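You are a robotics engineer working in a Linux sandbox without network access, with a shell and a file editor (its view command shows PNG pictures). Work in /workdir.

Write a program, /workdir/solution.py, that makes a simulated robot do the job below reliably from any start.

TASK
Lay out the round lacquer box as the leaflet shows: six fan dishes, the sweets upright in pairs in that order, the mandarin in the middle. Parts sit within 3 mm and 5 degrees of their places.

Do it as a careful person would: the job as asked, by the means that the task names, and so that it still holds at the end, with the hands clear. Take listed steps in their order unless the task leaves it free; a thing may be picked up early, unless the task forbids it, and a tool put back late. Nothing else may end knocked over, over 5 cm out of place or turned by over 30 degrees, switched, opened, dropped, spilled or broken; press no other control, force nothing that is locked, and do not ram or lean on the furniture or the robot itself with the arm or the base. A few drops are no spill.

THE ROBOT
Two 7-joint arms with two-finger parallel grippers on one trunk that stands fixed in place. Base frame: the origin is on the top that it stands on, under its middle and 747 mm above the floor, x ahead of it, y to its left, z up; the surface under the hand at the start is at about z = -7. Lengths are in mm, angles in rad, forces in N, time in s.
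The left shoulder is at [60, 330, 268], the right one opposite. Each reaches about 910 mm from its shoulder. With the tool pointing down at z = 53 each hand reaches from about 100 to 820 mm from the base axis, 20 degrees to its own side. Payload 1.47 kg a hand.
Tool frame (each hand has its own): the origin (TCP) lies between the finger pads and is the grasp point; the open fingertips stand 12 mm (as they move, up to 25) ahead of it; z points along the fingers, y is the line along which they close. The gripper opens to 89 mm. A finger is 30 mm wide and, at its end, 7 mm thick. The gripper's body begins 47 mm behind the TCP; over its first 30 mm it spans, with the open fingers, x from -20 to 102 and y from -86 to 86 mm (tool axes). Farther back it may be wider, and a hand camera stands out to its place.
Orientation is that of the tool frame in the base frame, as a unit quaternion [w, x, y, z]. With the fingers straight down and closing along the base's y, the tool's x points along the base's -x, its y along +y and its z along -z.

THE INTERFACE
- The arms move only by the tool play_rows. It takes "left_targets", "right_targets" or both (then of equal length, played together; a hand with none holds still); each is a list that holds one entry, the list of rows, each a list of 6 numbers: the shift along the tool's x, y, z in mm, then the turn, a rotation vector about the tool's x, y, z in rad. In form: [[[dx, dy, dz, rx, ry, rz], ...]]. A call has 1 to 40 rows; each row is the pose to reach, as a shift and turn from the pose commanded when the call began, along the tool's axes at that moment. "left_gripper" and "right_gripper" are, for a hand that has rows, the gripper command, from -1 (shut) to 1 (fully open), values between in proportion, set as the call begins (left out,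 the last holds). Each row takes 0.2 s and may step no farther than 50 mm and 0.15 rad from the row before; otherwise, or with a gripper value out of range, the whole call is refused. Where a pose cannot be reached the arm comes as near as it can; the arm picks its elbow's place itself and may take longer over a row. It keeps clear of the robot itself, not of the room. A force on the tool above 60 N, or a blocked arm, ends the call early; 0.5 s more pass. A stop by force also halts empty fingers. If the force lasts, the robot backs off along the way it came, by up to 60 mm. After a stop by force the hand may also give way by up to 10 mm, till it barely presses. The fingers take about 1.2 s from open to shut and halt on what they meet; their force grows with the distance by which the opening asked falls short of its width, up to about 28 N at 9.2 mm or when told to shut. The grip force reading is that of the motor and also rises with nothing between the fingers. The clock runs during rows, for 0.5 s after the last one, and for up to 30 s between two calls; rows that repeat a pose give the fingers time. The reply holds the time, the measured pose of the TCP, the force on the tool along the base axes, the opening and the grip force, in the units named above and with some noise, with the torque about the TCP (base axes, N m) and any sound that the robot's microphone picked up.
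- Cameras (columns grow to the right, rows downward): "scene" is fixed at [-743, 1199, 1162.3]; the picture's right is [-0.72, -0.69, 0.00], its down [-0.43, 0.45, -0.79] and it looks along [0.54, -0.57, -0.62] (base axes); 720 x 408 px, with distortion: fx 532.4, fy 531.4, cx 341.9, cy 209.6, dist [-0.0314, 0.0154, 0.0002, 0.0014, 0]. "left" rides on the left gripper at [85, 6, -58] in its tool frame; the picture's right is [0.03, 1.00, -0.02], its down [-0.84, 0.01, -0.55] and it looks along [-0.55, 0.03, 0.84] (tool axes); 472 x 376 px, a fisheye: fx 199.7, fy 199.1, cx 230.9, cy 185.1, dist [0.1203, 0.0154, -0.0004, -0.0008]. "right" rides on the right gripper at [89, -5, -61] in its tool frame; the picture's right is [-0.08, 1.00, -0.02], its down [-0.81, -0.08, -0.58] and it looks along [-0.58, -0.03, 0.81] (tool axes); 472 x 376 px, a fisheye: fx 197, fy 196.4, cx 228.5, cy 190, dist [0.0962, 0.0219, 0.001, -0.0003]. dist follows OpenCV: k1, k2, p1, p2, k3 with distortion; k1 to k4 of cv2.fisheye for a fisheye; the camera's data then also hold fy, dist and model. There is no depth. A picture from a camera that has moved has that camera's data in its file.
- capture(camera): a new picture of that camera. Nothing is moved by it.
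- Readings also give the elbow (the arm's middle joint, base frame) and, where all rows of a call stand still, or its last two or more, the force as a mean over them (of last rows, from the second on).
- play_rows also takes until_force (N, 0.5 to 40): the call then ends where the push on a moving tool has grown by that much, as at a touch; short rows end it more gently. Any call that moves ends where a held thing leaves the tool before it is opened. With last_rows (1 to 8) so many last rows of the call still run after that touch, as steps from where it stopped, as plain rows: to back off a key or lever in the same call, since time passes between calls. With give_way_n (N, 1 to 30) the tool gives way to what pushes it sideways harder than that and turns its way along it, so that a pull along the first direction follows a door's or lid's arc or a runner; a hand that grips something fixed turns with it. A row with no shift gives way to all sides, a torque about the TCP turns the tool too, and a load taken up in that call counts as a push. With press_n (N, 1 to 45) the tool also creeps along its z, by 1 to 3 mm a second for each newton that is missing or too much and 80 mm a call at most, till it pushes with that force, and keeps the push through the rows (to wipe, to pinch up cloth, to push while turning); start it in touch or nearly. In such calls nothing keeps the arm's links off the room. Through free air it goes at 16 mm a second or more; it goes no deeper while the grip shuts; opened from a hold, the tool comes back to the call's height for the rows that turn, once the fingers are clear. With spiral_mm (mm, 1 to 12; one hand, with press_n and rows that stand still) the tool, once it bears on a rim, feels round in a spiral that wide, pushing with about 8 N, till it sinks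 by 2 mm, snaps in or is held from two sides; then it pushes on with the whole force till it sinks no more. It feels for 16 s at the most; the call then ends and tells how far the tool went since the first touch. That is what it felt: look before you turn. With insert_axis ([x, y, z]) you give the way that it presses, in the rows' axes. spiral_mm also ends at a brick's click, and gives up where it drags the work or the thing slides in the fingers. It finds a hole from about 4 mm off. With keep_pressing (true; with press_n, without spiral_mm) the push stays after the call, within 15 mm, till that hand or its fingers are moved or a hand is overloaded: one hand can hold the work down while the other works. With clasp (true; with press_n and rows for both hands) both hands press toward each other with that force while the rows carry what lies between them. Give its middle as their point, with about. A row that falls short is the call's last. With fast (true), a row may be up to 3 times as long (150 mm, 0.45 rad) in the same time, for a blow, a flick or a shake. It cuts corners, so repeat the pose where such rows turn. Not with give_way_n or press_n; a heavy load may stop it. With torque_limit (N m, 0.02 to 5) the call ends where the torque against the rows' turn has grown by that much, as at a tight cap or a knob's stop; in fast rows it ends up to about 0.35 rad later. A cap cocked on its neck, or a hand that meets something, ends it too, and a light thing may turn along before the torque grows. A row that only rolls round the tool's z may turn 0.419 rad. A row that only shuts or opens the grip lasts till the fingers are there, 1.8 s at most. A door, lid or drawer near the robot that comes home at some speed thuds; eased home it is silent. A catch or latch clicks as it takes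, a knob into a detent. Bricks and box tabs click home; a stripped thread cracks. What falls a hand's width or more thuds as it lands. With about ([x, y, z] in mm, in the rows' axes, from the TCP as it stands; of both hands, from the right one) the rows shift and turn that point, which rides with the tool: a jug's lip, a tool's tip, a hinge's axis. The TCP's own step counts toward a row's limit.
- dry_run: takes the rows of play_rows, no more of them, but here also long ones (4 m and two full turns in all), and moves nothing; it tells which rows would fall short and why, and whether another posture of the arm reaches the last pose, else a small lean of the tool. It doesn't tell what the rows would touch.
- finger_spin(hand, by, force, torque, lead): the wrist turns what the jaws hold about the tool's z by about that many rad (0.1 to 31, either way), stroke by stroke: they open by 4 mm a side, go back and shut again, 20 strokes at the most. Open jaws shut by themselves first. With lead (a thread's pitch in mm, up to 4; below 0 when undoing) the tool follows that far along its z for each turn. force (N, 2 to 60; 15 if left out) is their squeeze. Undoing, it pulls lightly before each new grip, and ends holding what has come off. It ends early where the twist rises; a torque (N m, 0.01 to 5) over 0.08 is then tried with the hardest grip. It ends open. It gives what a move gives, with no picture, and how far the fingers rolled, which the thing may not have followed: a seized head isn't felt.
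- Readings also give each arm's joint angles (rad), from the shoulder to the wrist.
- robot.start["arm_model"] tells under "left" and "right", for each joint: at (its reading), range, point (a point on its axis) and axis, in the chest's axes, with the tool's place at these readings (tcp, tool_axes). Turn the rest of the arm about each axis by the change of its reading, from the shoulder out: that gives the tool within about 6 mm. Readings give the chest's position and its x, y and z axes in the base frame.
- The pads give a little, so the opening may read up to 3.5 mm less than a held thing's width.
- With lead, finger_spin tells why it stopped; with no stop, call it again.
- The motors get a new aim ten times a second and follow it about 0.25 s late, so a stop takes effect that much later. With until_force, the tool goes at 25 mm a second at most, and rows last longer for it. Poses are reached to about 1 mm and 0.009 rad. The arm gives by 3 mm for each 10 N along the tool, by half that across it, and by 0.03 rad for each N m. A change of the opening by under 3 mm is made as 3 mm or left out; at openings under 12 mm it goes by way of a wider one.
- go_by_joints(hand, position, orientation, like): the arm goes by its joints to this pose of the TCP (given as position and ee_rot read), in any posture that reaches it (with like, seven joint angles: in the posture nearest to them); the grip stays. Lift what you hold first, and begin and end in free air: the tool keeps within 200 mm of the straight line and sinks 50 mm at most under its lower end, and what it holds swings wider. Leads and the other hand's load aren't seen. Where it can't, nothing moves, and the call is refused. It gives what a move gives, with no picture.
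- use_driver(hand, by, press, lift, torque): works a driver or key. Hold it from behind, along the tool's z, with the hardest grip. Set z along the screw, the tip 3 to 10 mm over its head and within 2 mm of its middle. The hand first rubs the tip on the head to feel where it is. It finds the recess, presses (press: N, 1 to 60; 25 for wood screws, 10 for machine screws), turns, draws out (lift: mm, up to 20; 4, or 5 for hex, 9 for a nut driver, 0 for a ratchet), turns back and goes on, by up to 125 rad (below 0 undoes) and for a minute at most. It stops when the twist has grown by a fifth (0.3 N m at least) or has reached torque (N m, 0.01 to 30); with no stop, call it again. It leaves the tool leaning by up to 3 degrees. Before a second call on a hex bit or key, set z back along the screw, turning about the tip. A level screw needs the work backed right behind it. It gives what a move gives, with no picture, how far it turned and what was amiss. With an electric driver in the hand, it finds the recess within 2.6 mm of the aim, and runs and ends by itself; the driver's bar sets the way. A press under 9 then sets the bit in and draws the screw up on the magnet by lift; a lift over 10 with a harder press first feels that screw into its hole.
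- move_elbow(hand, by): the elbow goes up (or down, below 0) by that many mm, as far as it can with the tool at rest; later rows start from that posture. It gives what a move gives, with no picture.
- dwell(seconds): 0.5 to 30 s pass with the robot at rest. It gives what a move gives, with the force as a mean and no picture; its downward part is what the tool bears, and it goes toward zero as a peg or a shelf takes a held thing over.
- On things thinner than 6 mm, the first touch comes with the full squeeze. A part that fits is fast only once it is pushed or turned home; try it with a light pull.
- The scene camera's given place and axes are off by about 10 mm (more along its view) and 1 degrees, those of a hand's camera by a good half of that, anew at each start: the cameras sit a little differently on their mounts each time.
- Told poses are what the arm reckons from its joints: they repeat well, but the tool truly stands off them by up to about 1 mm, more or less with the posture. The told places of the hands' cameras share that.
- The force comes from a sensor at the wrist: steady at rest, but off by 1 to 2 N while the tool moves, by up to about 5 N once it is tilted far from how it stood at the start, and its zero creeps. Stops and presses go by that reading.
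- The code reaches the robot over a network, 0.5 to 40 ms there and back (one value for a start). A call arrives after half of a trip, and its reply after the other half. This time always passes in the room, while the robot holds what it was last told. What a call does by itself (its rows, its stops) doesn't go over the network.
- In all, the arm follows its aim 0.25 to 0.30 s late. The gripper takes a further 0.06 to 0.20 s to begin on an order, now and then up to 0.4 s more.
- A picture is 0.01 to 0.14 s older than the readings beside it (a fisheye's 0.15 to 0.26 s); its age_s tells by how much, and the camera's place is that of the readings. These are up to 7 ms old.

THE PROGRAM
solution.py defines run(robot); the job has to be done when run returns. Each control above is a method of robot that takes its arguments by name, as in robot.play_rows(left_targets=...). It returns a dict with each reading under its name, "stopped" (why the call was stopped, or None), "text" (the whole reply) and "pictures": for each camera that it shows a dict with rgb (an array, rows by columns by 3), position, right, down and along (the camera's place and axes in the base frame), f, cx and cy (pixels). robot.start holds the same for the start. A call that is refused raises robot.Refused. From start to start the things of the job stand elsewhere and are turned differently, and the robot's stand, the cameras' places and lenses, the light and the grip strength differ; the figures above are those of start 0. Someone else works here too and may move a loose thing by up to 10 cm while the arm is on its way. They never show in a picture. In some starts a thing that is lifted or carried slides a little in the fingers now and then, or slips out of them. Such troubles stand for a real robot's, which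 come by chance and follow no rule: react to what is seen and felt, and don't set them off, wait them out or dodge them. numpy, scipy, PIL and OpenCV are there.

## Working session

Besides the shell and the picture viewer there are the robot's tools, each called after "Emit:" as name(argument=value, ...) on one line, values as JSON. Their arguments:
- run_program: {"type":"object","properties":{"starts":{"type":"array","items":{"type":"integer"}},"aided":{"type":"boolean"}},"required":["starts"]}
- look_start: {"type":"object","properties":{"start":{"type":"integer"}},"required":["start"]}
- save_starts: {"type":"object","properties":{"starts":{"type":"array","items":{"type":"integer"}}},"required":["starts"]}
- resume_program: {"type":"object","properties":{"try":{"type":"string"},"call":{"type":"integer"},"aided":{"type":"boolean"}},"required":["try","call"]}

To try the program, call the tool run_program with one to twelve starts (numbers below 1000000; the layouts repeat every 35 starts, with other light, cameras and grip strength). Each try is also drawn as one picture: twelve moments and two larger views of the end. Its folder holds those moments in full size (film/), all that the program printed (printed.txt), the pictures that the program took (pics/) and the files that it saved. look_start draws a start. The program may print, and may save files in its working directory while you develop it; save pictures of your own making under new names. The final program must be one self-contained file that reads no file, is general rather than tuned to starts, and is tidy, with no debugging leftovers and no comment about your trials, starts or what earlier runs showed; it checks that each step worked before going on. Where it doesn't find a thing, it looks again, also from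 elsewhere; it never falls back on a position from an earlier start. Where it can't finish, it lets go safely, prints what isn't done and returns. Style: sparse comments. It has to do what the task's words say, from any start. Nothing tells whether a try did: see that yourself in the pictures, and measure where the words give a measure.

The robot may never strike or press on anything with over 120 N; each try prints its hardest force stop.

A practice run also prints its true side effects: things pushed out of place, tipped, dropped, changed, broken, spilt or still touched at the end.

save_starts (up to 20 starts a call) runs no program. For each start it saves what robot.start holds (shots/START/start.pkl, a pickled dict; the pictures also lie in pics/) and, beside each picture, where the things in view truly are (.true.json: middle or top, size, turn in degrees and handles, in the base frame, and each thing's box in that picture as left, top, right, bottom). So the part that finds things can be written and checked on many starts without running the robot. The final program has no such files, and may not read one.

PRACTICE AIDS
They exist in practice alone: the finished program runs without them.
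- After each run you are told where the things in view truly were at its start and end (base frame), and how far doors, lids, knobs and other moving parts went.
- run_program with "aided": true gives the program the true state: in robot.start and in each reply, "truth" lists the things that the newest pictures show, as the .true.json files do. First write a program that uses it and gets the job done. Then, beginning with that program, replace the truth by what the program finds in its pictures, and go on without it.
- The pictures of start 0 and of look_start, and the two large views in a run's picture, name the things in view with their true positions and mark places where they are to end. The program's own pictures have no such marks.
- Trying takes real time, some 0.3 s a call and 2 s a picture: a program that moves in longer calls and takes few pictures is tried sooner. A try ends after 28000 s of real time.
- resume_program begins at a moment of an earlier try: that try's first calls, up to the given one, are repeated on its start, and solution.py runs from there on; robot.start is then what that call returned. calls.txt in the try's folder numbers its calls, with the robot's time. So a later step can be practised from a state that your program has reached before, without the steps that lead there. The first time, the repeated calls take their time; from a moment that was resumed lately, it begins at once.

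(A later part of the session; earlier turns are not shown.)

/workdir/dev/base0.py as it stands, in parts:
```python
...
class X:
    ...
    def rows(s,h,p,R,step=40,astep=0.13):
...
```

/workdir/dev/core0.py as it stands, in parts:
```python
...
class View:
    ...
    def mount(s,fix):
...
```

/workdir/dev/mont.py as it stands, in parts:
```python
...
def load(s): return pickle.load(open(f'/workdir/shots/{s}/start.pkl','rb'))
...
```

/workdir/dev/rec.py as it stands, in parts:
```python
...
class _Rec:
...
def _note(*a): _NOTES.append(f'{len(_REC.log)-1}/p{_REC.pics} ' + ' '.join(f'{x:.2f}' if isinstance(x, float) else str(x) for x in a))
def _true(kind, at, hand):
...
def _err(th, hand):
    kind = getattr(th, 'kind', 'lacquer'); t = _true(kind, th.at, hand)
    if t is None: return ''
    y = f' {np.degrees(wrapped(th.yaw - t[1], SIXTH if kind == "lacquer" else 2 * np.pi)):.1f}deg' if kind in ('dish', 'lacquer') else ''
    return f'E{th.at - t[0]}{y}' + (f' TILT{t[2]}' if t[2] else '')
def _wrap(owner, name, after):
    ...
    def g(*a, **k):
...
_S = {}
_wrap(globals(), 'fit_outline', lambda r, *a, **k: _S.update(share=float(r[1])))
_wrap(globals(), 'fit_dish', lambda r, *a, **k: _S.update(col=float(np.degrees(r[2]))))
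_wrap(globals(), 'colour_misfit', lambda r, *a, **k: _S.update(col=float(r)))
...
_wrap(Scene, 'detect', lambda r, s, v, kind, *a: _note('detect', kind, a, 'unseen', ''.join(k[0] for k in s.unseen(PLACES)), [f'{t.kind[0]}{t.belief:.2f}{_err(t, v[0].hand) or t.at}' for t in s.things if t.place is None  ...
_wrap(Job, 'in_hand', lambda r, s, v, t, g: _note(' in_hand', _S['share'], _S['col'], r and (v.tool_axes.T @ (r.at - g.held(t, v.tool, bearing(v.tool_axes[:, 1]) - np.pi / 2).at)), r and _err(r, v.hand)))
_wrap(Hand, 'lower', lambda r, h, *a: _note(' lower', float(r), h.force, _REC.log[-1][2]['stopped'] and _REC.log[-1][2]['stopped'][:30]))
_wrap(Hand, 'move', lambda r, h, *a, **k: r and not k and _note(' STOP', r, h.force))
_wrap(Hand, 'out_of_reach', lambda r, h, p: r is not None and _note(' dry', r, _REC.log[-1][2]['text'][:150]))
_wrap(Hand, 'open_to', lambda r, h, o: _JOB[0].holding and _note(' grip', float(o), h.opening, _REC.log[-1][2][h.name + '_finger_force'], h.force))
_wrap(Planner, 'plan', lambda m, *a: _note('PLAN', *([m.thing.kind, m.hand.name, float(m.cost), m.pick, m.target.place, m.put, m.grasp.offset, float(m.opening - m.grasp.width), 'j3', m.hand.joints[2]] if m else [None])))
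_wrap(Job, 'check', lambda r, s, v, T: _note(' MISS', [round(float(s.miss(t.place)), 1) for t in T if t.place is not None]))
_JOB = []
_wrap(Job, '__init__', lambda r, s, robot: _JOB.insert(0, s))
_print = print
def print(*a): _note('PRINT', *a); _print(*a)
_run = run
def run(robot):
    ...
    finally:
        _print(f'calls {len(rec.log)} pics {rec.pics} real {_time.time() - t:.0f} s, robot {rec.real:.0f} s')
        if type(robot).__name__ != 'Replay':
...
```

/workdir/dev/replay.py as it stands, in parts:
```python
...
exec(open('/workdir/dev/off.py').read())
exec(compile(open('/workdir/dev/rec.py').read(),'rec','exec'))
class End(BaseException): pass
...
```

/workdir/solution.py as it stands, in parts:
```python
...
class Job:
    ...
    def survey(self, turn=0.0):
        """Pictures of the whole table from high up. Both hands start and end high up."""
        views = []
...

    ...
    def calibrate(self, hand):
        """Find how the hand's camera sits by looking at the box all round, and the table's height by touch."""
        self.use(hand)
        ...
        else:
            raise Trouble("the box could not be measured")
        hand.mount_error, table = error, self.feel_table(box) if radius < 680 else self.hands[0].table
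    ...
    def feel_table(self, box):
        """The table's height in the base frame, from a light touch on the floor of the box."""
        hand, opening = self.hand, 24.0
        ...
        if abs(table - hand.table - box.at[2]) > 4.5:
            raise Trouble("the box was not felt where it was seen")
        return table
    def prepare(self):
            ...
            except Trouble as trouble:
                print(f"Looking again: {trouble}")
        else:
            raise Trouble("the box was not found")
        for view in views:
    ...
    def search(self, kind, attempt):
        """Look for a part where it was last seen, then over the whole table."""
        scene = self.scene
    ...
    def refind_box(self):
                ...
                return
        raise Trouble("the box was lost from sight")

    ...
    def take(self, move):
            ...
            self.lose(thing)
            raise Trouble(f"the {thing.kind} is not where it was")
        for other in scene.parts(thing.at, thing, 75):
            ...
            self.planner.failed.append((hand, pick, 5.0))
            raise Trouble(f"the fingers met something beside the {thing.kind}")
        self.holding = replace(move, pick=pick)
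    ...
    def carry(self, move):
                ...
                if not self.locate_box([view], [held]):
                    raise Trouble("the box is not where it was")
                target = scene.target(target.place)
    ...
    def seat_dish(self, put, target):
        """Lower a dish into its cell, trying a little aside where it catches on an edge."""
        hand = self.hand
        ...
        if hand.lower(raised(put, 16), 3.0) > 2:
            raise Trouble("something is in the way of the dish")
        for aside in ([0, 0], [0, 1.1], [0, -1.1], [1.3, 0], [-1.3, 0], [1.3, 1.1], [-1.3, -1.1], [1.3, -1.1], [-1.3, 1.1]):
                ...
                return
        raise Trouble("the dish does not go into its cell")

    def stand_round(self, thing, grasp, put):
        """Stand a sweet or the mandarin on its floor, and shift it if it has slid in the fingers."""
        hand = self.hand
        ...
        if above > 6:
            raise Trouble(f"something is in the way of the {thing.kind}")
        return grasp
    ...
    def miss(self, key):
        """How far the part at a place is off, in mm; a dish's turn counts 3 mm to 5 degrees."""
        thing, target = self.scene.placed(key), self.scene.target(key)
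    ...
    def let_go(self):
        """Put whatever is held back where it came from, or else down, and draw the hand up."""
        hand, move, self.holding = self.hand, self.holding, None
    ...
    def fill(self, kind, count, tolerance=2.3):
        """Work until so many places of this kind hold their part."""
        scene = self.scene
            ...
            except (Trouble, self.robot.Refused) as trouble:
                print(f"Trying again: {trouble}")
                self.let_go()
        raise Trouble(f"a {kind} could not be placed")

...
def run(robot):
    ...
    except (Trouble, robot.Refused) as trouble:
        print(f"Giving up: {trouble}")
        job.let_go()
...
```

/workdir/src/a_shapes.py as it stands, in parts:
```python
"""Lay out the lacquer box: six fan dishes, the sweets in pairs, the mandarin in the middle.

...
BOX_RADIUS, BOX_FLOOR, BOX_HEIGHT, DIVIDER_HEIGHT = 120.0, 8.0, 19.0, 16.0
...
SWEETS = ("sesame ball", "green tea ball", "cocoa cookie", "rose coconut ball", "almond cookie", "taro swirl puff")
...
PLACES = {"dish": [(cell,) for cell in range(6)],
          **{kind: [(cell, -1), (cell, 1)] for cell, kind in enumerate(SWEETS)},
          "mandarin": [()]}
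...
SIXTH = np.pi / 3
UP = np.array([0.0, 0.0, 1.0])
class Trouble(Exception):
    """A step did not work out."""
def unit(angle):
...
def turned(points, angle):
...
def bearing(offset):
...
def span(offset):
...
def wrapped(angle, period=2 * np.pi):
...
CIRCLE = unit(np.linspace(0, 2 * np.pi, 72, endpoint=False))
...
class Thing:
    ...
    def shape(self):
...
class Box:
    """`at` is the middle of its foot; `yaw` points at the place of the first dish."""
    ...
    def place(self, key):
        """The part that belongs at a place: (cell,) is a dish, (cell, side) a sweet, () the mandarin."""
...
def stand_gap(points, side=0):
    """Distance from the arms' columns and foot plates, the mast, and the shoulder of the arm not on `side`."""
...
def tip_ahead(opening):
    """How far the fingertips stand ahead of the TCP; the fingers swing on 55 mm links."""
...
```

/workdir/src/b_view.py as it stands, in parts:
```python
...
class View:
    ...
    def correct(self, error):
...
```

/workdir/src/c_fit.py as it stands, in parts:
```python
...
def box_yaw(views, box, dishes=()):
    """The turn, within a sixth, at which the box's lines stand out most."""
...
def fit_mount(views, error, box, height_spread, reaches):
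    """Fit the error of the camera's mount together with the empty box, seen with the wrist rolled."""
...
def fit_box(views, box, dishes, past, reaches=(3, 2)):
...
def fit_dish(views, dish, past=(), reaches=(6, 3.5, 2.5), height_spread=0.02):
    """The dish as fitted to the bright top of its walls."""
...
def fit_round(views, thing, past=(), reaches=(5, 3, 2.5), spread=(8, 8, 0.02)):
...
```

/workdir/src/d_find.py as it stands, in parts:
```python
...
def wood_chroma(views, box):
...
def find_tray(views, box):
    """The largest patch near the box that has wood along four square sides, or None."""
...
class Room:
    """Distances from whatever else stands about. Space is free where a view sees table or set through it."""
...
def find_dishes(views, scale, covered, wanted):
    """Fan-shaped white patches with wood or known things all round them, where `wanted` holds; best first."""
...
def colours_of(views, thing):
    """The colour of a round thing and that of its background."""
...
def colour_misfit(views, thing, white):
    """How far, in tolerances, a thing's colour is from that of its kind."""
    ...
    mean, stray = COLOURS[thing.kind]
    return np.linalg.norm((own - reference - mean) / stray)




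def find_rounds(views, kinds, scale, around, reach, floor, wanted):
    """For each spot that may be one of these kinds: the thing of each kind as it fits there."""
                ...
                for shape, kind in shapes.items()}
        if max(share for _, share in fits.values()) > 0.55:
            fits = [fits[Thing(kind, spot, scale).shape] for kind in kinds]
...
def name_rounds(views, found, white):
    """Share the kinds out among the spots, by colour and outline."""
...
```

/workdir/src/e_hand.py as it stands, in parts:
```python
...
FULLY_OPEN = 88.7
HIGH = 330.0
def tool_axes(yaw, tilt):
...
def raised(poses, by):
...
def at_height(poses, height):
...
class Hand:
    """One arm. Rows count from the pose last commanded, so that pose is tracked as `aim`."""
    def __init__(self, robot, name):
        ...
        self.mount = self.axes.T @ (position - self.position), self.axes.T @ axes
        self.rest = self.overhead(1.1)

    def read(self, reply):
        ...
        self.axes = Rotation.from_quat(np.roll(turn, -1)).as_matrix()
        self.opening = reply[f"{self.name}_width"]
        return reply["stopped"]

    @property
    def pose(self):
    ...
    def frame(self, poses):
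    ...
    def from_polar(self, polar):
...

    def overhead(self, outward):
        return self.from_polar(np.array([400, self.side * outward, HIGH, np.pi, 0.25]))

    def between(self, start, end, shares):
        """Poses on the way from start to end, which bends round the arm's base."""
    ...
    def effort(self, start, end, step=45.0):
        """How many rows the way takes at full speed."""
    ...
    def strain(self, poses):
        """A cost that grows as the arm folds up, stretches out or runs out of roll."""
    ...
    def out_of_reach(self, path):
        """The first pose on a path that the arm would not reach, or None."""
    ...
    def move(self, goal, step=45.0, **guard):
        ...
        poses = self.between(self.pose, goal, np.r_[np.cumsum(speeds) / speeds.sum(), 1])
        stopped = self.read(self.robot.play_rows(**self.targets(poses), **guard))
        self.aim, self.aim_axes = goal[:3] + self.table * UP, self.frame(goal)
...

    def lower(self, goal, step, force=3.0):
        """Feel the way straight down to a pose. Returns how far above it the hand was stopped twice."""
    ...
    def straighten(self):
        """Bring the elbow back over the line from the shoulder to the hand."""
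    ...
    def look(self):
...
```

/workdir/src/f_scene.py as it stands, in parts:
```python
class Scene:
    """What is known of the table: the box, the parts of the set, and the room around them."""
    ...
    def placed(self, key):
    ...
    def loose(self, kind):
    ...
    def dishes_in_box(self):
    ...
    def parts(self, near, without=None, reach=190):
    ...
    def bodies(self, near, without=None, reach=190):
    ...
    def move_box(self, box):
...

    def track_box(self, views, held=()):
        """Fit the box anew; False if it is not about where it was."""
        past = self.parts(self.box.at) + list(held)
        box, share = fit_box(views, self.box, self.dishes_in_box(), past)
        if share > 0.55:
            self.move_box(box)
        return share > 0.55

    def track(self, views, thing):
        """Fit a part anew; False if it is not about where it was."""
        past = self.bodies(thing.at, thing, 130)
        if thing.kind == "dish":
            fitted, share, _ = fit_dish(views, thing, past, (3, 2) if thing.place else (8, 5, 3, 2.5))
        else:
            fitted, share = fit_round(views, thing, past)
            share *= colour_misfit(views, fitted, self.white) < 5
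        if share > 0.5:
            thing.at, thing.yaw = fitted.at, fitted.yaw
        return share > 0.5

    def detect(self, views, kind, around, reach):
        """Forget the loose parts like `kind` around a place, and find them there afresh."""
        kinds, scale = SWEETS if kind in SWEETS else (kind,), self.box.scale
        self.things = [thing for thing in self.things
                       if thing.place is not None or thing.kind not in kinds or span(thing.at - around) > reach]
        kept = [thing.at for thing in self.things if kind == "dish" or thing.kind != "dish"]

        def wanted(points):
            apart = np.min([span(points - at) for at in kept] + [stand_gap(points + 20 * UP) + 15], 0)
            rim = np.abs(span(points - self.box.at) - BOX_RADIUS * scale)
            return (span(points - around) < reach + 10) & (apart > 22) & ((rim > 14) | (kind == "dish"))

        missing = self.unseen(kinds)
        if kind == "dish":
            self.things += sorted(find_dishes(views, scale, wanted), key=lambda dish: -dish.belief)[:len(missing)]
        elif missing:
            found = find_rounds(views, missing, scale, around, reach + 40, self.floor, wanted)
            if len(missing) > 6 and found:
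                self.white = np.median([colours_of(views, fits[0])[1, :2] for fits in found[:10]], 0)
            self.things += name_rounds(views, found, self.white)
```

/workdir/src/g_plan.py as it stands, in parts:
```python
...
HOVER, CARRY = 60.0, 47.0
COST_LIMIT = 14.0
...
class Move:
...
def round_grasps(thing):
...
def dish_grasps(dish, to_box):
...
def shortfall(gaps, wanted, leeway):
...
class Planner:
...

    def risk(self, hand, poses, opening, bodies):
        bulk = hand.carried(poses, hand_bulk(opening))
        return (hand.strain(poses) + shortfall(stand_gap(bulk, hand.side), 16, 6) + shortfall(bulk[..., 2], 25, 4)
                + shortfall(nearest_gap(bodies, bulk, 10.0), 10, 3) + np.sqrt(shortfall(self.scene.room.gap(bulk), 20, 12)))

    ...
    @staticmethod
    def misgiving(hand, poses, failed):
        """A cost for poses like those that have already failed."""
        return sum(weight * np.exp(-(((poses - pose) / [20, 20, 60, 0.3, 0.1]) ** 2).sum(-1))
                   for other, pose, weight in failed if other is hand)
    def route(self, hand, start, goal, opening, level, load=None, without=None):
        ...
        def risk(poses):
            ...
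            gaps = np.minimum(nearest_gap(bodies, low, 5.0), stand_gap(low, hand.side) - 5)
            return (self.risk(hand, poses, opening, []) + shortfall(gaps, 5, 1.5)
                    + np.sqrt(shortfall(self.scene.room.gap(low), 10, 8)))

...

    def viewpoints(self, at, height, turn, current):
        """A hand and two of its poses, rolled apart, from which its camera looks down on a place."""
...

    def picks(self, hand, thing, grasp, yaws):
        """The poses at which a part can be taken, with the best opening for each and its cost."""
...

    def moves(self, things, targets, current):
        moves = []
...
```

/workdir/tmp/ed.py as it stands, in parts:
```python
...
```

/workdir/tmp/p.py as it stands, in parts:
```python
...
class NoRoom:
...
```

View /workdir/tmp/b.png

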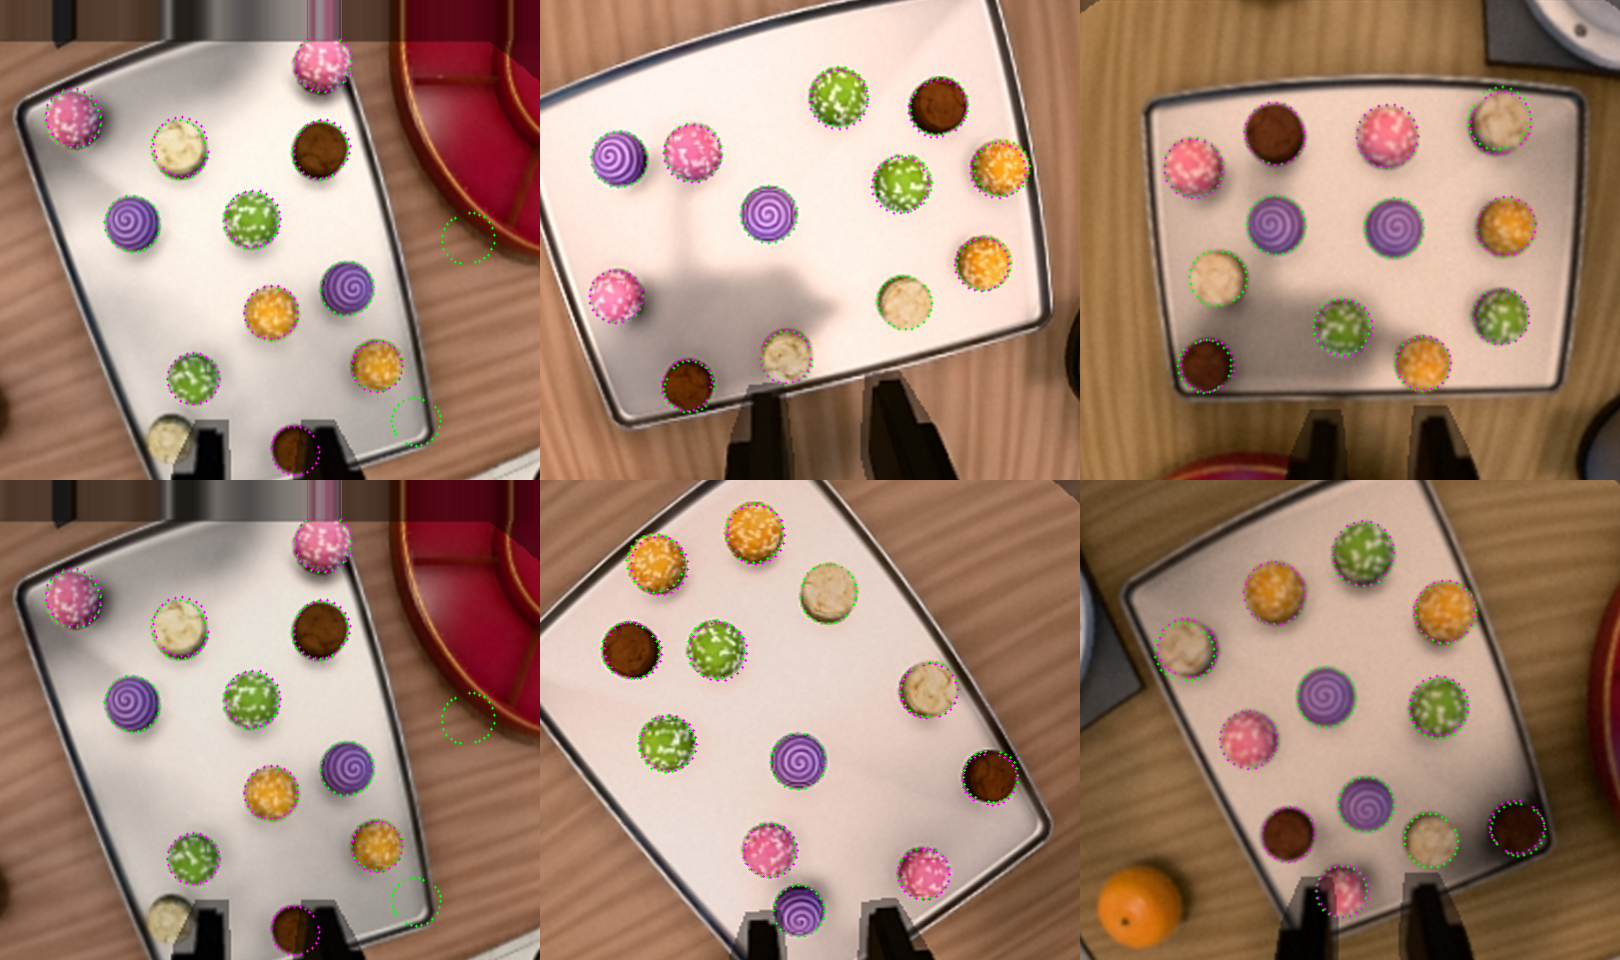

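```bash
cd /workdir && grep -h ' grip' runs/015_start*/notes.txt | awk '{print $3,$4,$5}' | tr '\n' ';' ; echo; cat > tmp/a.py <<'E'
exec(open('/workdir/dev/off.py').read())
# tracking error of the reckoned pose against exactly integrated commands, between stops
for n in ('015_start0','015_start16'):
    L=load(n); aim={}; out=[]
    def meas(r,h): return np.array(r[h+'_position']),Rotation.from_quat(np.roll(r[h+'_ee_rot'],-1))
    for h in('left','right'): aim[h]=meas(L[0][2],h)
    for i,(nm,k,r) in enumerate(L):
        if nm!='play_rows' or 'refused' in r: continue
        h='left' if 'left_targets' in k else 'right'; rows=np.array(k[h+'_targets'][0]); p,R=aim[h]
        aim[h]=(p+R.apply(rows[-1,:3]),R*Rotation.from_rotvec(rows[-1,3:])); m=meas(r,h)
        if r['stopped']: aim[h]=(np.r_[aim[h][0][:2],m[0][2]],aim[h][1])
        if 228<i<275 and n=='015_start0': print(i,h[0],len(rows),'%.0f'%np.linalg.norm(rows[-1,:3]),'F' if 'until_force' in k else '','S' if r['stopped'] else '',(m[0]-aim[h][0]).round(1),end=' | ')
E
python tmp/a.py
```

```text
54.32 64.40 27.00;71.32 71.60 0.00;54.32 64.40 25.10;71.32 71.60 0.00;54.32 64.40 25.10;71.32 71.60 0.00;54.32 64.40 25.20;71.32 71.60 0.00;54.32 64.40 24.60;54.32 64.40 25.50;71.32 71.60 0.10;54.32 63.50 23.00;71.32 71.60 0.10;25.29 26.40 1.80;32.79 33.10 0.00;25.29 26.10 2.30;32.79 32.80 0.00;25.29 26.10 2.40;32.79 32.80 0.20;25.29 26.40 2.50;32.79 32.80 0.10;25.29 26.10 2.70;32.79 32.50 0.00;51.22 61.10 25.90;68.22 68.50 0.00;51.22 61.10 25.60;51.22 61.10 25.40;68.22 68.50 0.10;51.22 61.10 25.00;68.22 68.50 0.00;51.22 61.40 26.70;51.22 61.10 25.40;68.22 68.50 0.00;51.22 61.10 26.70;68.22 68.50 0.00;51.22 61.10 25.20;68.22 68.50 0.10;23.76 23.70 0.10;23.76 25.60 2.50;31.26 30.70 0.00;46.81 57.60 26.70;63.81 63.60 0.10;46.81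 57.20 28.10;63.81 63.60 0.00;46.81 57.60 26.50;63.81 63.60 0.00;46.81 57.60 27.90;63.81 63.60 0.00;46.81 57.60 26.70;63.81 64.40 0.10;
229 l 2 0   [-0.2  1.2  0.1] | 231 l 4 30   [-0.   1.3  0.2] | 232 l 15 30 F  [-0.2  1.   0.3] | 233 l 2 0   [-0.1  1.   0.4] | 234 l 5 50   [0.1 1.1 0.1] | 235 l 11 208   [ 0.3  1.2 -0.1] | 236 l 14 0   [0.2 0.7 0.3] | 237 l 9 146   [ 0.5 -0.3 -0. ] | 238 l 4 0   [ 0.7 -0.5 -0.2] | 240 l 4 3   [1.2 0.2 0. ] | 241 l 12 26 F  [ 0.7  0.4 -0.3] | 242 l 15 17 F S [ 0.5 -0.4  0. ] | 243 l 7 6 F S [ 0.5 -0.4  0. ] | 244 l 4 12   [1.1 0.5 0. ] | 245 l 4 1   [1.1 0.7 0.3] | 246 l 15 18 F S [0.1 0.6 0. ] | 247 l 7 5 F S [0.1 0.5 0. ] | 248 l 2 0   [0.8 1.1 0.3] | 249 l 7 14   [ 1.   0.8 -0.6] | 250 l 4 43   [ 1.2  0.6 -0.2] | 251 l 2 0   [ 1.2  0.6 -0.3] | 254 l 14 261   [-0.1  0.5  0.5] | 255 l 2 0   [-0.1  0.5  0.5] | 257 l 4 30   [-0.1 -0.2  0.3] | 258 l 15 30 F  [0.  0.5 0.7] | 259 l 2 0   [0.  0.5 0.9] | 260 l 5 50   [0.3 0.  0.4] | 261 l 4 0   [ 0.4 -0.   0.3] | 262 l 4 0   [ 0.4 -0.1  0.2] | 263 l 11 176   [ 0.5  0.3 -0.7] | 264 l 4 0   [ 0.7  0.6 -0.6] | 265 l 4 0   [ 0.8  0.3 -0. ] | 267 l 4 1   [ 0.2  0.5 -0.3] | 268 l 12 26 F  [ 0.3  0.6 -0. ] | 269 l 15 18 F S [-0.1  0.4  0. ] | 270 l 6 3 F S [0.  0.3 0. ] | 271 l 2 0   [0.  0.3 0. ] | 272 l 7 14   [ 0.6 -0.1  0.1] | 273 l 4 44   [-0.   0.7  0. ] | 274 l 2 0   [-0.   0.7 -0.1] | 
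```

```bash
cd /workdir && python - <<'E'
exec(open('/workdir/tmp/ed.py').read())
sub('e','''        self.opening = reply[f"{self.name}_width"]
        return reply["stopped"]
''','''        self.opening = reply[f"{self.name}_width"]
        self.grips = reply[f"{self.name}_finger_force"] > 0.6 and self.opening > 1.5
        return reply["stopped"]
''')
cut('e','        stopped = self.read(self.robot.play_rows(**self.targets(poses)','    def lower(','''        reply = self.robot.play_rows(**self.targets(poses), **guard)
        stopped = self.read(reply)
        self.aim, self.aim_axes = goal[:3] + self.table * UP, self.frame(goal)
        miss, twist = self.position - self.aim, Rotation.from_matrix(self.aim_axes.T @ self.axes).as_rotvec()
        if not stopped and np.linalg.norm(np.r_[miss, 100 * twist]) > (2.5 if "out of reach" in reply["text"] else 12):
            stopped = "the arm fell short"
        trust = 1.0 if stopped else 0.4 if step <= 15 else 0.15
        self.aim, self.aim_axes = self.aim + trust * miss, self.aim_axes @ Rotation.from_rotvec(trust * twist).as_matrix()
        return stopped

    def follow(self, path, step=45.0):
        for start, goal in zip([self.pose] + path, path):
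            stopped = self.effort(start, goal, 15.0) > 0.02 and self.move(goal, step)
            if stopped:
                raise Trouble(stopped)

''')
sub('d','''    return np.linalg.norm((own - reference - mean) / stray)



''','''    return np.linalg.norm((own - reference - mean) / stray)

''')
sub('d','fits.values()) > 0.55','fits.values()) > 0.68')
cut('f','    def track_box',None,'''    def track_box(self, views, held=()):
        """Fit the box anew; False if it is not about where it was."""
        box, share = fit_box(views, self.box, self.dishes_in_box(), self.parts(self.box.at) + list(held))
        if share > 0.55:
            self.move_box(box)
        return share > 0.55

    def locate_box(self, views):
        """Fit the box, also if it has been moved; its cells keep their numbers."""
        at = find_box(views, self.box.scale)
        if at is not None and span(at - self.box.at) < 8 and self.track_box(views):
            return True
        self.move_box(replace(self.box, at=self.box.at if at is None else at))
        self.move_box(fit_box(views, self.box, self.dishes_in_box(), (), (10, 6, 4))[0])
        self.move_box(replace(self.box, yaw=box_yaw(views, self.box, self.dishes_in_box())))
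        return self.track_box(views)

    def track(self, views, thing):
        """Fit a part anew; False if it is not about where it was."""
        past = self.bodies(thing.at, thing, 130)
        if thing.kind == "dish":
            fitted, share = fit_dish(views, thing, past, (3, 2) if thing.place else (8, 5, 3, 2.5))
            found = share > 0.65
        else:
            fitted, share = fit_round(views, thing, past)
            found = share > 0.5 and colour_misfit(views, fitted, self.white) < 5
        if found:
            thing.at, thing.yaw = fitted.at, fitted.yaw
        return found

    def detect(self, views, kind, around, reach):
        """Forget the loose parts like `kind` around a place, and find them there afresh."""
        kinds, scale = SWEETS if kind in SWEETS else (kind,), self.box.scale
        self.things = [thing for thing in self.things
                       if thing.place is not None or thing.kind not in kinds or span(thing.at - around) > reach]
        kept = [thing.at for thing in self.things if kind == "dish" or thing.kind != "dish"]

        def wanted(points):
            apart = np.min([span(points - at) for at in kept] + [stand_gap(points + 20 * UP) + 15], 0)
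            return (span(points - around) < reach + 10) & (apart > 22) & (self.room.gap(points + 140 * UP) > 0)

        missing = self.unseen(kinds)
        if not missing:
            return
        if kind == "dish":
            found = find_dishes(views, scale, self.covered, wanted)[:len(missing)]
        else:
            spots = find_rounds(views, missing, scale, around, reach + 40, self.floor, wanted)
            if len(missing) > 6 and len(spots) > 6:
                self.white = np.median([colours_of(views, fits[0])[1, :2] for fits in spots[:10]], 0)
            found = name_rounds(views, spots, self.white)
        for thing in found:
            self.things.append(thing)
            thing.place = next((key for key in PLACES[thing.kind] if span(self.target(key).at - thing.at) < 8), None)
''')
# planner
sub('g','np.sqrt(shortfall(self.scene.room.gap(bulk), 20, 12)))','shortfall(self.scene.room.gap(bulk), 20, 9))')
sub('g','''            return (self.risk(hand, poses, opening, []) + shortfall(gaps, 5, 1.5)
                    + np.sqrt(shortfall(self.scene.room.gap(low), 10, 8)))''','''            return self.risk(hand, poses, opening) + shortfall(gaps, 5, 1.5) + shortfall(self.scene.room.gap(low), 10, 6)''')
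sub('g','def risk(self, hand, poses, opening, bodies):','def risk(self, hand, poses, opening, bodies=()):')
cut('g','    def viewpoints','    def picks','''    def stands(self, hand, ideal):
        """Poses beside some ideal ones from which to take a picture, and their costs."""
        shifts = np.concatenate([np.zeros((1, 3))] + [reach * CIRCLE[::9] for reach in (35, 80, 140, 210)])
        poses = ideal[:, None] + np.pad(shifts, ((0, 0), (0, 2)))
        costs = self.risk(hand, poses, FULLY_OPEN) + stretch(hand, poses[..., :3]) / 4 + span(shifts) / 60
        return poses.reshape(-1, 5), costs.ravel()

    def viewpoints(self, hand, at, height, turn):
        """Poses from which the hand's camera looks down on a place, and their costs."""
        yaws = turn + np.linspace(0, 2 * np.pi, 12, endpoint=False)
        return self.stands(hand, hand.poses(at * [1, 1, 0] + height * UP - tool_axes(yaws, 0.3) @ hand.mount[0], yaws, 0.3))

''')
cut('g','    def moves(',None,'''    def moves(self, things, targets):
        """Ways to bring one of the parts to one of the targets."""
        moves = []
        for hand, thing in product(self.hands, things):
            is_dish = thing.kind == "dish"
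            for grasp in dish_grasps(thing, targets[0].place) if is_dish else round_grasps(thing):
                yaws = np.array([thing.yaw - grasp.turn]) if is_dish else np.radians(np.arange(0, 360, 7.5))
                yaws = yaws[hand.strain(grasp.poses(hand, thing.at, yaws)) < COST_LIMIT]
                if not len(yaws) or grasp.cost > COST_LIMIT:
                    continue
                picks, openings, pick_costs = self.picks(hand, thing, grasp, yaws)
                pick_costs += grasp.cost + hand.effort(hand.pose, picks) / 150 + span(thing.at - hand.base) / 1500
                for target in targets if pick_costs.min() < COST_LIMIT else []:
                    puts, put_costs = self.puts(hand, thing, grasp, target)
                    costs = pick_costs[:, None] + put_costs + hand.effort(picks[:, None], puts) / 80
                    moves += [Move(costs[k].min(), hand, thing, grasp, openings[k], picks[k], target, puts[costs[k].argmin()])
                              for k in np.argsort(costs.min(1))[:8]]
        return [move for move in moves if move.cost < COST_LIMIT]

    def plan(self, things, targets):
        """Moves to a target and, where these are all awkward, to a handier spot first."""
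        awkward = [min(stretch(hand, target.at) for hand in self.hands) for target in targets]
        if max(awkward) > 3:
            targets = [targets[np.argmax(awkward)]]
        moves = self.moves(things, targets)
        for thing in things if min((move.cost for move in moves), default=np.inf) > 5 else []:
            for spare in self.spare_places(thing, targets):
                onward = min((move.cost for move in self.moves([spare], targets)), default=COST_LIMIT)
                moves += [replace(move, cost=move.cost + onward + 1) for move in self.moves([thing], [spare])]
        return moves

    def approach(self, hand, goal):
        return self.route(hand, hand.pose, goal, hand.opening, min(goal[2], 90))

    def whole_way(self, move):
        carry = self.carry_route(move.hand, move.thing, move.grasp, move.pick, move.put)
        return self.approach(move.hand, raised(move.pick, HOVER)) + [move.pick] + carry + [move.put]
''')
E
cat > src/h_job.py <<'E'


ATTEMPTS = 12


class Job:
    def __init__(self, robot):
        self.robot = robot
        self.troubles = Trouble, robot.Refused
        self.hands = [Hand(robot, "right"), Hand(robot, "left")]
        self.scene = Scene()
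        self.planner = Planner(self.scene, self.hands)
        self.hand = self.hands[0]
        self.holding = None
        self.last_seen = {}

    def use(self, hand):
        """Only one hand works at a time; the other waits out of the way."""
        if hand is not self.hand:
            self.go(self.hand.rest)
        self.hand = hand

    def go(self, goal):
        self.hand.follow(self.planner.approach(self.hand, goal))

    def open_to(self, opening):
        if abs(opening - self.hand.opening) > 2:
            self.hand.open_to(opening)

    # Looking

    def look_from(self, poses, costs):
        """A picture from the cheapest of these poses that the hand reaches."""
        hand, refused = self.hand, []
        for _ in range(10):
            pose = poses[np.argmin(costs + self.planner.misgiving(hand, poses, refused, 3.0))]
            if hand.out_of_reach(self.planner.approach(hand, pose) + [raised(pose, 15)]) is None:
                self.go(pose)
                self.open_to(FULLY_OPEN)
                return hand.look()
            refused.append((hand, pose, 4.0))
        raise Trouble("no viewpoint is in reach")

    def inspect(self, at, height, turn=0.0):
        """Two pictures from over a place, with the wrist rolled in between."""
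        options = {hand: self.planner.viewpoints(hand, at, height, turn) for hand in self.hands}
        self.use(min(options, key=lambda hand: np.sort(options[hand][1])[:6].mean() + 0.5 * (hand is not self.hand)))
        poses, costs = options[self.hand]
        return [self.look_from(poses, costs + weight * np.abs(np.abs(poses[:, 3] - self.hand.pose[3]) - apart))
                for apart, weight in ((0.0, 0.1), (2.0, 2.0))]

    def survey(self, turn):
        """Pictures of the whole table from high up."""
        views = []
        for hand in self.hands:
            self.use(hand)
            self.go(hand.rest)
            self.open_to(FULLY_OPEN)
            for outward, radius in ((0.1 + turn, 400), (-0.85 + turn, 400), (-1.1 + turn, 240), (1.1, 400)):
                hand.follow([hand.overhead(outward, radius)])
                views.append(hand.look())
        return views

    def calibrate(self, hand):
        """Find how the hand's camera sits by looking at the box all round, and the table's height by touch."""
        self.use(hand)
        box = self.scene.box
        views = [self.look_from(*self.planner.stands(hand, np.array([[*box.at[:2], *stand]])))
                 for stand in ((180, 2.8, 0.25), (100, 0.8, 0), (100, 2.3, 0), (100, 3.9, 0), (100, 5.5, 0), (170, 4.6, 0.3))]
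        for scale in (1.0, 1.06, 0.94):
            at = find_box(views, scale)
            error, box, _ = fit_mount(views, np.zeros(6), Box(box.at if at is None else at, -np.pi / 2, scale), 6, (18, 12, 8, 4))
            box.yaw = box_yaw(views, box)
            error, box, share = fit_mount(views, error, box, 6, (3, 2))
            if share > 0.7:
                break
        else:
            raise Trouble("the box could not be measured")
        hand.table = self.feel_table(box)
        hand.mount_error, box, _ = fit_mount(views, error, replace(box, at=box.at * [1, 1, 0]), 0.02, (3, 2, 2))
        self.scene.box = replace(box, yaw=wrapped(box.yaw + np.pi / 2, SIXTH) - np.pi / 2)

    def feel_table(self, box):
        """The table's height in the base frame, from a light touch on the floor of the box."""
        hand, opening = self.hand, 16.0
        reach = BOX_FLOOR * box.scale + tip_ahead(opening)
        places = [box.place(key) for key in PLACES["mandarin"] + PLACES["dish"]]
        poses = np.array([[*place.at + tip_ahead(opening) * UP, np.pi, 0] for place in places])
        for touch in poses[np.argsort(self.planner.risk(hand, poses, opening) + (np.arange(7) > 0))]:
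            if hand.out_of_reach(self.planner.approach(hand, raised(touch, 70)) + [raised(touch, -6)]) is None:
                break
        else:
            return self.hands[0].table
        self.go(raised(touch, 70))
        self.open_to(opening)
        hand.follow([raised(touch, 26)])
        if hand.lower(raised(touch, 4), 3.0) < 2:
            hand.lower(raised(touch, -6), 0.6)
        table = hand.position[2] - reach
        hand.follow([raised(touch, 70)])
        if abs(table - hand.table - box.at[2]) > 4.5:
            raise Trouble("the box was not felt where it was seen")
        return table

    def prepare(self, attempt):
        scene, views = self.scene, self.survey(0.07 * attempt)
        at = find_box(views)
        if at is None:
            raise Trouble("the box was not found")
        scene.box, scene.tray, scene.things = Box(at, -np.pi / 2, 1.0), None, []
        for hand in self.hands:
            hand.wood = wood_chroma([view for view in views if view.hand is hand], scene.box)
        scene.tray = find_tray(views, scene.box)
        scene.room = Room(views, scene.covered)
        self.hands.sort(key=lambda hand: span(at - hand.base))
        for hand in self.hands:
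            self.calibrate(hand)
        for view in views:
            view.correct(view.hand.mount_error)
        self.map_table(views if span(scene.box.at - at) < 15 else self.survey(0.0))

    def find_box(self, at, turn=0.0):
        if not self.scene.locate_box(self.inspect(at, 210, turn)):
            raise Trouble("the box was lost from sight")

    def map_table(self, views, turn=0.0):
        """Find the tray, all loose parts and the room around them."""
        scene, at = self.scene, find_box(views, self.scene.box.scale)
        if at is not None and span(at - scene.box.at) > 15:
            self.find_box(at, turn)
        scene.tray = find_tray(views, scene.box) or scene.tray
        if scene.tray is None:
            raise Trouble("the tray was not found")
        for kind in ("dish", "mandarin"):
            scene.detect(views, kind, scene.box.at, 650)
        scene.room = Room(views, scene.covered)
        scene.detect(self.inspect(scene.tray.at, 240, turn), SWEETS[0], scene.tray.at, 170)

    def search(self, kind, attempt):
        """Look for a part where it was last seen, then over the whole table."""
        scene, unseen = self.scene, self.scene.unseen([kind])
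        if kind in self.last_seen:
            at = self.last_seen.pop(kind)
            scene.detect(self.inspect(at, 220 + 5 * attempt, attempt), kind, at, 150)
        if scene.unseen([kind]) == unseen:
            views = self.survey(0.07 * (attempt % 4))
            self.map_table(views, attempt)
            if scene.unseen([kind]) == unseen:
                scene.detect(views, kind, scene.box.at, 800)

    def lose(self, thing, at):
        self.scene.things.remove(thing)
        self.last_seen[thing.kind] = at

    # Moving things

    def choose(self, moves):
        """The cheapest of the moves that the arm can make."""
        refused = []
        for _ in range(min(len(moves), 16)):
            move = min(moves, key=lambda m: m.cost + np.sum(self.planner.misgiving(m.hand, np.array([m.pick, m.put]), refused)))
            moves.remove(move)
            self.use(move.hand)
            short = move.hand.out_of_reach(self.planner.whole_way(move))
            if short is None:
                return move
            refused.append((move.hand, min((move.pick, move.put), key=lambda pose: span(pose - short)), 6.0))
        self.go(self.hand.rest)
        for hand in self.hands:
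            hand.straighten()
        raise Trouble("no grasp is in reach")

    def take(self, move):
        """Look at the part and grip it. False if the move has to be planned anew."""
        scene, hand, thing, grasp = self.scene, move.hand, move.thing, move.grasp
        self.go(raised(move.pick, HOVER))
        self.open_to(move.opening)
        views, was = [hand.look()], replace(thing)
        if not scene.track(views, thing):
            self.lose(thing, thing.at)
            self.planner.failed.append((hand, move.pick, 1.0))
            raise Trouble(f"the {thing.kind} is not where it was")
        for other in scene.parts(thing.at, thing, 75):
            scene.track(views, other)
        yaw = hand.yaw(move.pick) + thing.yaw - was.yaw
        (pick,), (opening,), (cost,) = self.planner.picks(hand, thing, grasp, np.array([yaw]))
        if span(thing.at - was.at) > 8 or abs(pick[3] - move.pick[3]) > 0.2 or cost > move.cost + 2:
            return False
        hand.follow([raised(pick, 30)], 15.0)
        self.open_to(opening)
        if hand.lower(pick, 2.5) > 2:
            self.planner.failed.append((hand, pick, 5.0))
            raise Trouble(f"the fingers met something beside the {thing.kind}")
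        hand.open_to(grasp.tight)
        astray = turned(pick[:3] + hand.table * UP - hand.position, -yaw) * [1, 0, 1]
        self.holding = replace(move, pick=pick, grasp=replace(grasp, offset=grasp.offset + astray))
        if not hand.grips or thing.kind == "dish" and not -4.5 < hand.opening - grasp.width < 3:
            self.planner.failed.append((hand, pick, 3.0))
            raise Trouble(f"the {thing.kind} is not squarely in the fingers")
        return True

    def in_hand(self, view, thing, grasp):
        """The part as it now sits between the fingers, and the grasp that goes with it."""
        yaw = bearing(view.tool_axes[:, 1]) - np.pi / 2
        held = grasp.held(thing, view.tool, yaw)
        if thing.kind == "dish":
            seen, share = fit_dish([view], held)
            slid = share < 0.6 or span(seen.at - held.at) > 1.8 or abs(seen.yaw - held.yaw) > 0.045
            if slid:
                seen, share = fit_dish([view], held, reaches=(9, 6, 3.5, 2.5), height_spread=1.0)
        else:
            seen, share = fit_round([view], held)
            seen.at = held.at + unit(yaw) * (unit(yaw) @ (seen.at - held.at))
            slid = span(seen.at - held.at) > 2.5
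        trust = (share > 0.5) * (1.0 if slid else 0.3)
        grasp = replace(grasp, offset=grasp.offset + trust * turned(seen.at - held.at, -yaw),
                        turn=grasp.turn + trust * (seen.yaw - held.yaw))
        return grasp.held(thing, view.tool, yaw), grasp

    def make_sure_held(self):
        if not self.hand.grips:
            raise Trouble(f"the {self.holding.thing.kind} has slipped out")

    def carry(self, move):
        """Bring the part over its target. Returns the move as it now has to end."""
        scene, planner, hand, thing = self.scene, self.planner, move.hand, move.thing
        hand.follow(planner.carry_route(hand, thing, move.grasp, hand.pose, move.put), 30.0)
        self.make_sure_held()
        view, target = hand.look(), move.target
        held, grasp = self.in_hand(view, thing, move.grasp)
        if target.place is not None:
            if not scene.track_box([view], [held]):
                self.last_seen["box"] = scene.box.at
                planner.failed.append((hand, move.put, 1.0))
                raise Trouble("the box is not where it was")
            target = scene.target(target.place)
        puts, costs = planner.puts(hand, thing, grasp, target)
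        return replace(move, grasp=grasp, target=target, put=puts[np.argmin(costs + 10 * (puts[:, 3] - move.put[3]) ** 2)])

    def seat_dish(self, move):
        """Lower a dish into its cell, trying a little aside where it catches on an edge."""
        hand = self.hand
        if hand.lower(raised(move.put, 16), 3.0) > 2:
            raise Trouble("something is in the way of the dish")
        for aside in ([0, 0], [0, 1.1], [0, -1.1], [1.3, 0], [-1.3, 0], [1.3, 1.1], [-1.3, -1.1], [1.3, -1.1], [-1.3, 1.1]):
            self.make_sure_held()
            goal = move.put + np.r_[turned(np.r_[aside, 0], move.target.yaw), 0, 0]
            if any(aside):
                hand.follow([at_height(hand.pose, goal[2] + 16), raised(goal, 16)], 15.0)
            if hand.lower(raised(goal, -1.5), 1.5) < 4.5:
                return move.grasp
        raise Trouble("the dish does not go into its cell")

    def stand_round(self, move):
        """Stand a sweet or the mandarin on its floor, and shift it if it has slid in the fingers."""
        hand, thing, grasp, put = self.hand, move.thing, move.grasp, move.put
        foot = grasp.held(thing, put[:3], hand.yaw(put)).at
        above = hand.lower(raised(put, -0.4), 2.0)
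        for _ in range(2):
            self.make_sure_held()
            held, grasp = self.in_hand(hand.look(), thing, grasp)
            if above < 2.5 and span(held.at - foot) < 0.9:
                break
            put = grasp.poses(hand, foot, hand.yaw(put))
            hand.follow([raised(hand.pose, 2), raised(put, above + 2)], 5.0)
            above = hand.lower(raised(put, -0.4), 2.0)
        if above > 6:
            raise Trouble(f"something is in the way of the {thing.kind}")
        return grasp

    def set_down(self, move):
        hand, thing = move.hand, move.thing
        hand.follow([at_height(move.put, hand.pose[2])], 15.0)
        grasp = self.seat_dish(move) if thing.kind == "dish" else self.stand_round(move)
        hand.open_to(grasp.loose)
        self.holding, left = None, grasp.held(thing, hand.pose[:3], hand.yaw(hand.pose))
        thing.at, thing.yaw, thing.place = np.r_[left.at[:2], move.target.at[2]], left.yaw, move.target.place
        hand.move(raised(hand.pose, 14), 4.0)
        hand.follow([raised(move.put, HOVER)])

    def check(self, thing):
        """Measure a part that has been set down, and look more closely if it seems off."""
        scene = self.scene
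        self.open_to(FULLY_OPEN if thing.kind == "dish" else thing.shape.width * thing.scale + 14)
        views = [self.hand.look()]
        scene.track_box(views)
        if not scene.track(views, thing) or self.miss(thing.place) > 1.8:
            views += self.inspect(thing.at, 160)
            scene.track_box(views)
            if not scene.track(views, thing):
                self.lose(thing, thing.at)

    def miss(self, key):
        """How far the part at a place is off, in mm; a dish's turn counts 3 mm to 5 degrees."""
        thing, target = self.scene.placed(key), self.scene.target(key)
        if thing is None:
            return np.inf
        turn = np.degrees(abs(wrapped(thing.yaw - target.yaw))) if thing.kind == "dish" else 0
        return max(span(thing.at - target.at), 0.6 * turn)

    def let_go(self):
        """Put whatever is held back where it came from, or else down, and draw the hand up."""
        hand, move, self.holding = self.hand, self.holding, None
        if move and hand.grips:
            with suppress(*self.troubles):
                if span(hand.pose - move.pick) > 3:
                    hand.follow(self.planner.carry_route(hand, move.thing, move.grasp, hand.pose, move.pick), 30.0)
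        if move and hand.grips:
            hand.lower(at_height(hand.pose, move.pick[2] - 0.5), 2.5)
        if move and (not hand.grips or np.linalg.norm((hand.pose - move.pick)[:3]) > 5):
            self.lose(move.thing, hand.pose[:3])
        if move:
            hand.open_to(max(move.grasp.loose, hand.opening + 5))
        hand.move(at_height(hand.pose, max(hand.pose[2], 90)), 15.0)

    def wrong(self, kind, tolerance):
        return [key for key in PLACES[kind] if self.miss(key) > tolerance]

    def step(self, kind, keys, attempt):
        """One move towards having parts of this kind at these places."""
        scene = self.scene
        askew = [scene.placed(key) for key in keys if scene.placed(key)][:1]
        if "box" in self.last_seen:
            self.find_box(self.last_seen["box"], attempt)
            del self.last_seen["box"]
        if kind in self.last_seen or not askew and not scene.loose(kind):
            return self.search(kind, attempt)
        things, keys = (askew, [askew[0].place]) if askew else (scene.loose(kind), keys)
        move = self.choose(self.planner.plan(things, [scene.target(key) for key in keys]))
        if self.take(move):
            self.set_down(self.carry(self.holding))
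            if move.thing.place is not None:
                self.check(move.thing)

    def fill(self, kind, count, tolerance):
        """Work until so many places of this kind hold their part."""
        for attempt in range(ATTEMPTS):
            keys = self.wrong(kind, tolerance + 0.15 * attempt if attempt < ATTEMPTS / 2 else 8)
            if len(PLACES[kind]) - len(keys) >= count:
                return
            try:
                self.step(kind, keys, attempt)
            except self.troubles as trouble:
                print(f"Trying again: {trouble}")
                self.let_go()
        raise Trouble(f"a {kind} could not be placed")

    def lay_out(self):
        for hand in self.hands:
            hand.follow([at_height(hand.pose, HIGH), hand.rest])
        for attempt in range(5):
            try:
                self.prepare(attempt)
                break
            except self.troubles as trouble:
                print(f"Looking again: {trouble}")
                self.let_go()
        else:
            raise Trouble("the set was not found")
        for kind, keys in PLACES.items():
            for count in range(len(keys)):
                self.fill(kind, count + 1, 2.4)
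        views = self.inspect(self.scene.box.at, 190)
        self.scene.locate_box(views)
        for thing in self.scene.things:
            self.scene.track(views, thing)


def run(robot):
    job = Job(robot)
    try:
        job.lay_out()
    except job.troubles as trouble:
        print(f"Giving up: {trouble}")
    with suppress(*job.troubles):
        job.let_go()
        job.go(job.hand.rest)
    for kind, keys in PLACES.items():
        wrong = job.wrong(kind, 3.0) if job.scene.box else keys
        if wrong:
            print(f"Not done: {kind}, {len(wrong)} of {len(keys)} not in place")
E
python - <<'E'
exec(open('/workdir/tmp/ed.py').read())
sub('e','''    def overhead(self, outward):
        return self.from_polar(np.array([400, ''','''    def overhead(self, outward, radius):
        return self.from_polar(np.array([radius, ''')
sub('e','self.overhead(1.1)','self.overhead(1.1, 400)')
sub('g','''def misgiving(hand, poses, failed):''','''def misgiving(hand, poses, failed, breadth=1.0):''')
sub('g','[20, 20, 60, 0.3, 0.1]) ** 2)','[20, 20, 60, 0.3, 0.1] / breadth) ** 2)')
sub('g','''        return self.route(hand, hand.pose, goal, hand.opening, min(goal[2], 90))''','''        return self.route(hand, hand.pose, goal, hand.opening, min(goal[2], 90)) if self.scene.room else [goal]''')
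r='/workdir/dev/rec.py'
sub(r,"_wrap(globals(), 'fit_dish', lambda r, *a, **k: _S.update(col=float(np.degrees(r[2]))))","_wrap(globals(), 'fit_dish', lambda r, *a, **k: _S.update(col='', fit=r[0]))\n_wrap(globals(), 'fit_round', lambda r, *a, **k: _S.update(fit=replace(r[0])))")
cut(r,"_wrap(Job, 'in_hand'","_wrap(Hand, 'lower'","""def _inh(r, s, v, t, g):
    yaw = bearing(v.tool_axes[:, 1]) - np.pi / 2; x = g.held(t, v.tool, yaw); tr = _true(t.kind, x.at, v.hand)
    _note(' in_hand', _S['share'], 'fit', turned(_S['fit'].at - x.at, -yaw), 'true', tr and span(tr[0] - x.at) < 20 and turned(tr[0] - x.at, -yaw), _err(r[0], v.hand))
_wrap(Job, 'in_hand', _inh)
""")
cut(r,"_wrap(Hand, 'open_to'","_JOB = []","""_wrap(Hand, 'open_to', lambda r, h, o: h.grips and _note(' grip', float(o), h.opening, _REC.log[-1][2][h.name + '_finger_force'], h.force))
_wrap(Job, 'choose', lambda m, *a: _note('PLAN', m.thing.kind, m.hand.name, float(m.cost), m.pick, m.target.place, m.put, m.grasp.offset, float(m.opening - m.grasp.width)))
_wrap(Job, 'check', lambda r, s, t: _note(' MISS', t.kind[:5], t.place, round(float(s.miss(t.place)), 1)))
""")
sub(r,"    if t is None: return ''\n","    if t is None or kind != 'lacquer' and span(t[0] - th.at) > 25: return ''\n")
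sub(r,"        _print(f'calls","        try: _print(_score())\n        except Exception: _print(_tb.format_exc()[-300:])\n        _print(f'calls")
sub(r,"_print = print\n","""def _score():
    J = _JOB[0]; S = J.scene; b = _true('lacquer', S.box.at, J.hand); out = []
    B = b and Box(b[0], S.box.yaw + wrapped(b[1] - S.box.yaw, SIXTH), S.box.scale)
    for kind, keys in PLACES.items():
        out.append(kind[0])
        for key in keys:
            t = B and _true(kind, B.place(key).at, J.hand); e = t and span(t[0] - B.place(key).at)
            out.append(f'{J.miss(key):.1f}' + (f'/{e:.1f}' + (f'T{t[2]}' if t[2] else '') if t and e < 25 else ''))
    return ' '.join(out)
_print = print
""")
E
./mk && sed -n 1,60p tmp/p.py
```

```text
1685 solution.py
exec(open('/workdir/dev/off.py').read())
sys.path.insert(0,'/workdir/tmp'); from st import things
import time
class FakeRobot:
    def __init__(s,st): s.start=pickle.load(open(f'/workdir/shots/{st}/start.pkl','rb'))
    def dry_run(s,**k):
        assert len(list(k.values())[0][0])<=40
        return {'text':'every row'}
class NoRoom:
    def gap(s,p): return np.full(p.shape[:-1],200.)
for st in map(int,sys.argv[1:]):
    R=FakeRobot(st); H=[Hand(R,n) for n in('left','right')]; S=Scene(); S.room=NoRoom(); T=things(st)
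    b=[t for t in T if 'box' in t['name']][0]; sc=b['size'][0]/240
    S.box=Box(np.r_[b['centre'][:2],0],-np.pi/2+wrapped(np.radians(b['yaw'])+np.pi/2,SIXTH),sc)
    for t in T:
        if 'dish' in t['name']:
            y=np.radians(t['yaw']+90); S.things.append(Thing('dish',np.r_[t['centre'][:2],0]+2.85*sc*unit(y),sc,y))
        elif t['name'] in SWEETS: S.things.append(Thing(t['name'],np.r_[t['centre'][:2],4.5*sc],sc))
    S.outline_tray(); P=Planner(S,H); cur=H[0]; o=f'{st}:'; t0=time.time()
    for kind in PLACES:
        n=0
        while S.loose(kind) and n<9:
            n+=1
            m=P.plan(S.loose(kind),[S.target(k) for k in PLACES[kind] if not S.placed(k)],cur)
            if m is None: o+=f' FAIL{[x.at[:2].round() for x in S.loose(kind)]}'; break
            cur=m.hand
            if kind=='dish' or m.cost>3 or m.target.place is None or len(sys.argv)<4: o+=f" {kind[0]}{m.hand.name[0].upper()}{m.cost:.1f}"+(f"t{m.grasp.tilt}" if m.grasp.tilt else '')+(f'>relay{m.grasp.width:.0f}' if m.target.place is None else '')
            h=m.grasp.held(m.thing,m.put[:3],cur.yaw(m.put)); m.thing.at,m.thing.yaw,m.thing.place=h.at,h.yaw,m.target.place
            if len(sys.argv)<4 and kind in SWEETS: o+=f"[in{span(h.at-m.target.at):.1f} sk{np.degrees(wrapped(cur.yaw(m.put)-m.target.yaw-np.pi/2,np.pi)):.0f} u{m.grasp.offset[0]:.0f}]"
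            cur.aim=m.put[:3]+80*UP; cur.aim_axes=cur.frame(m.put); cur.joints[6]=cur.side*(m.put[3]-np.pi)
    print(o,f'{time.time()-t0:.0f}s',flush=True)
```

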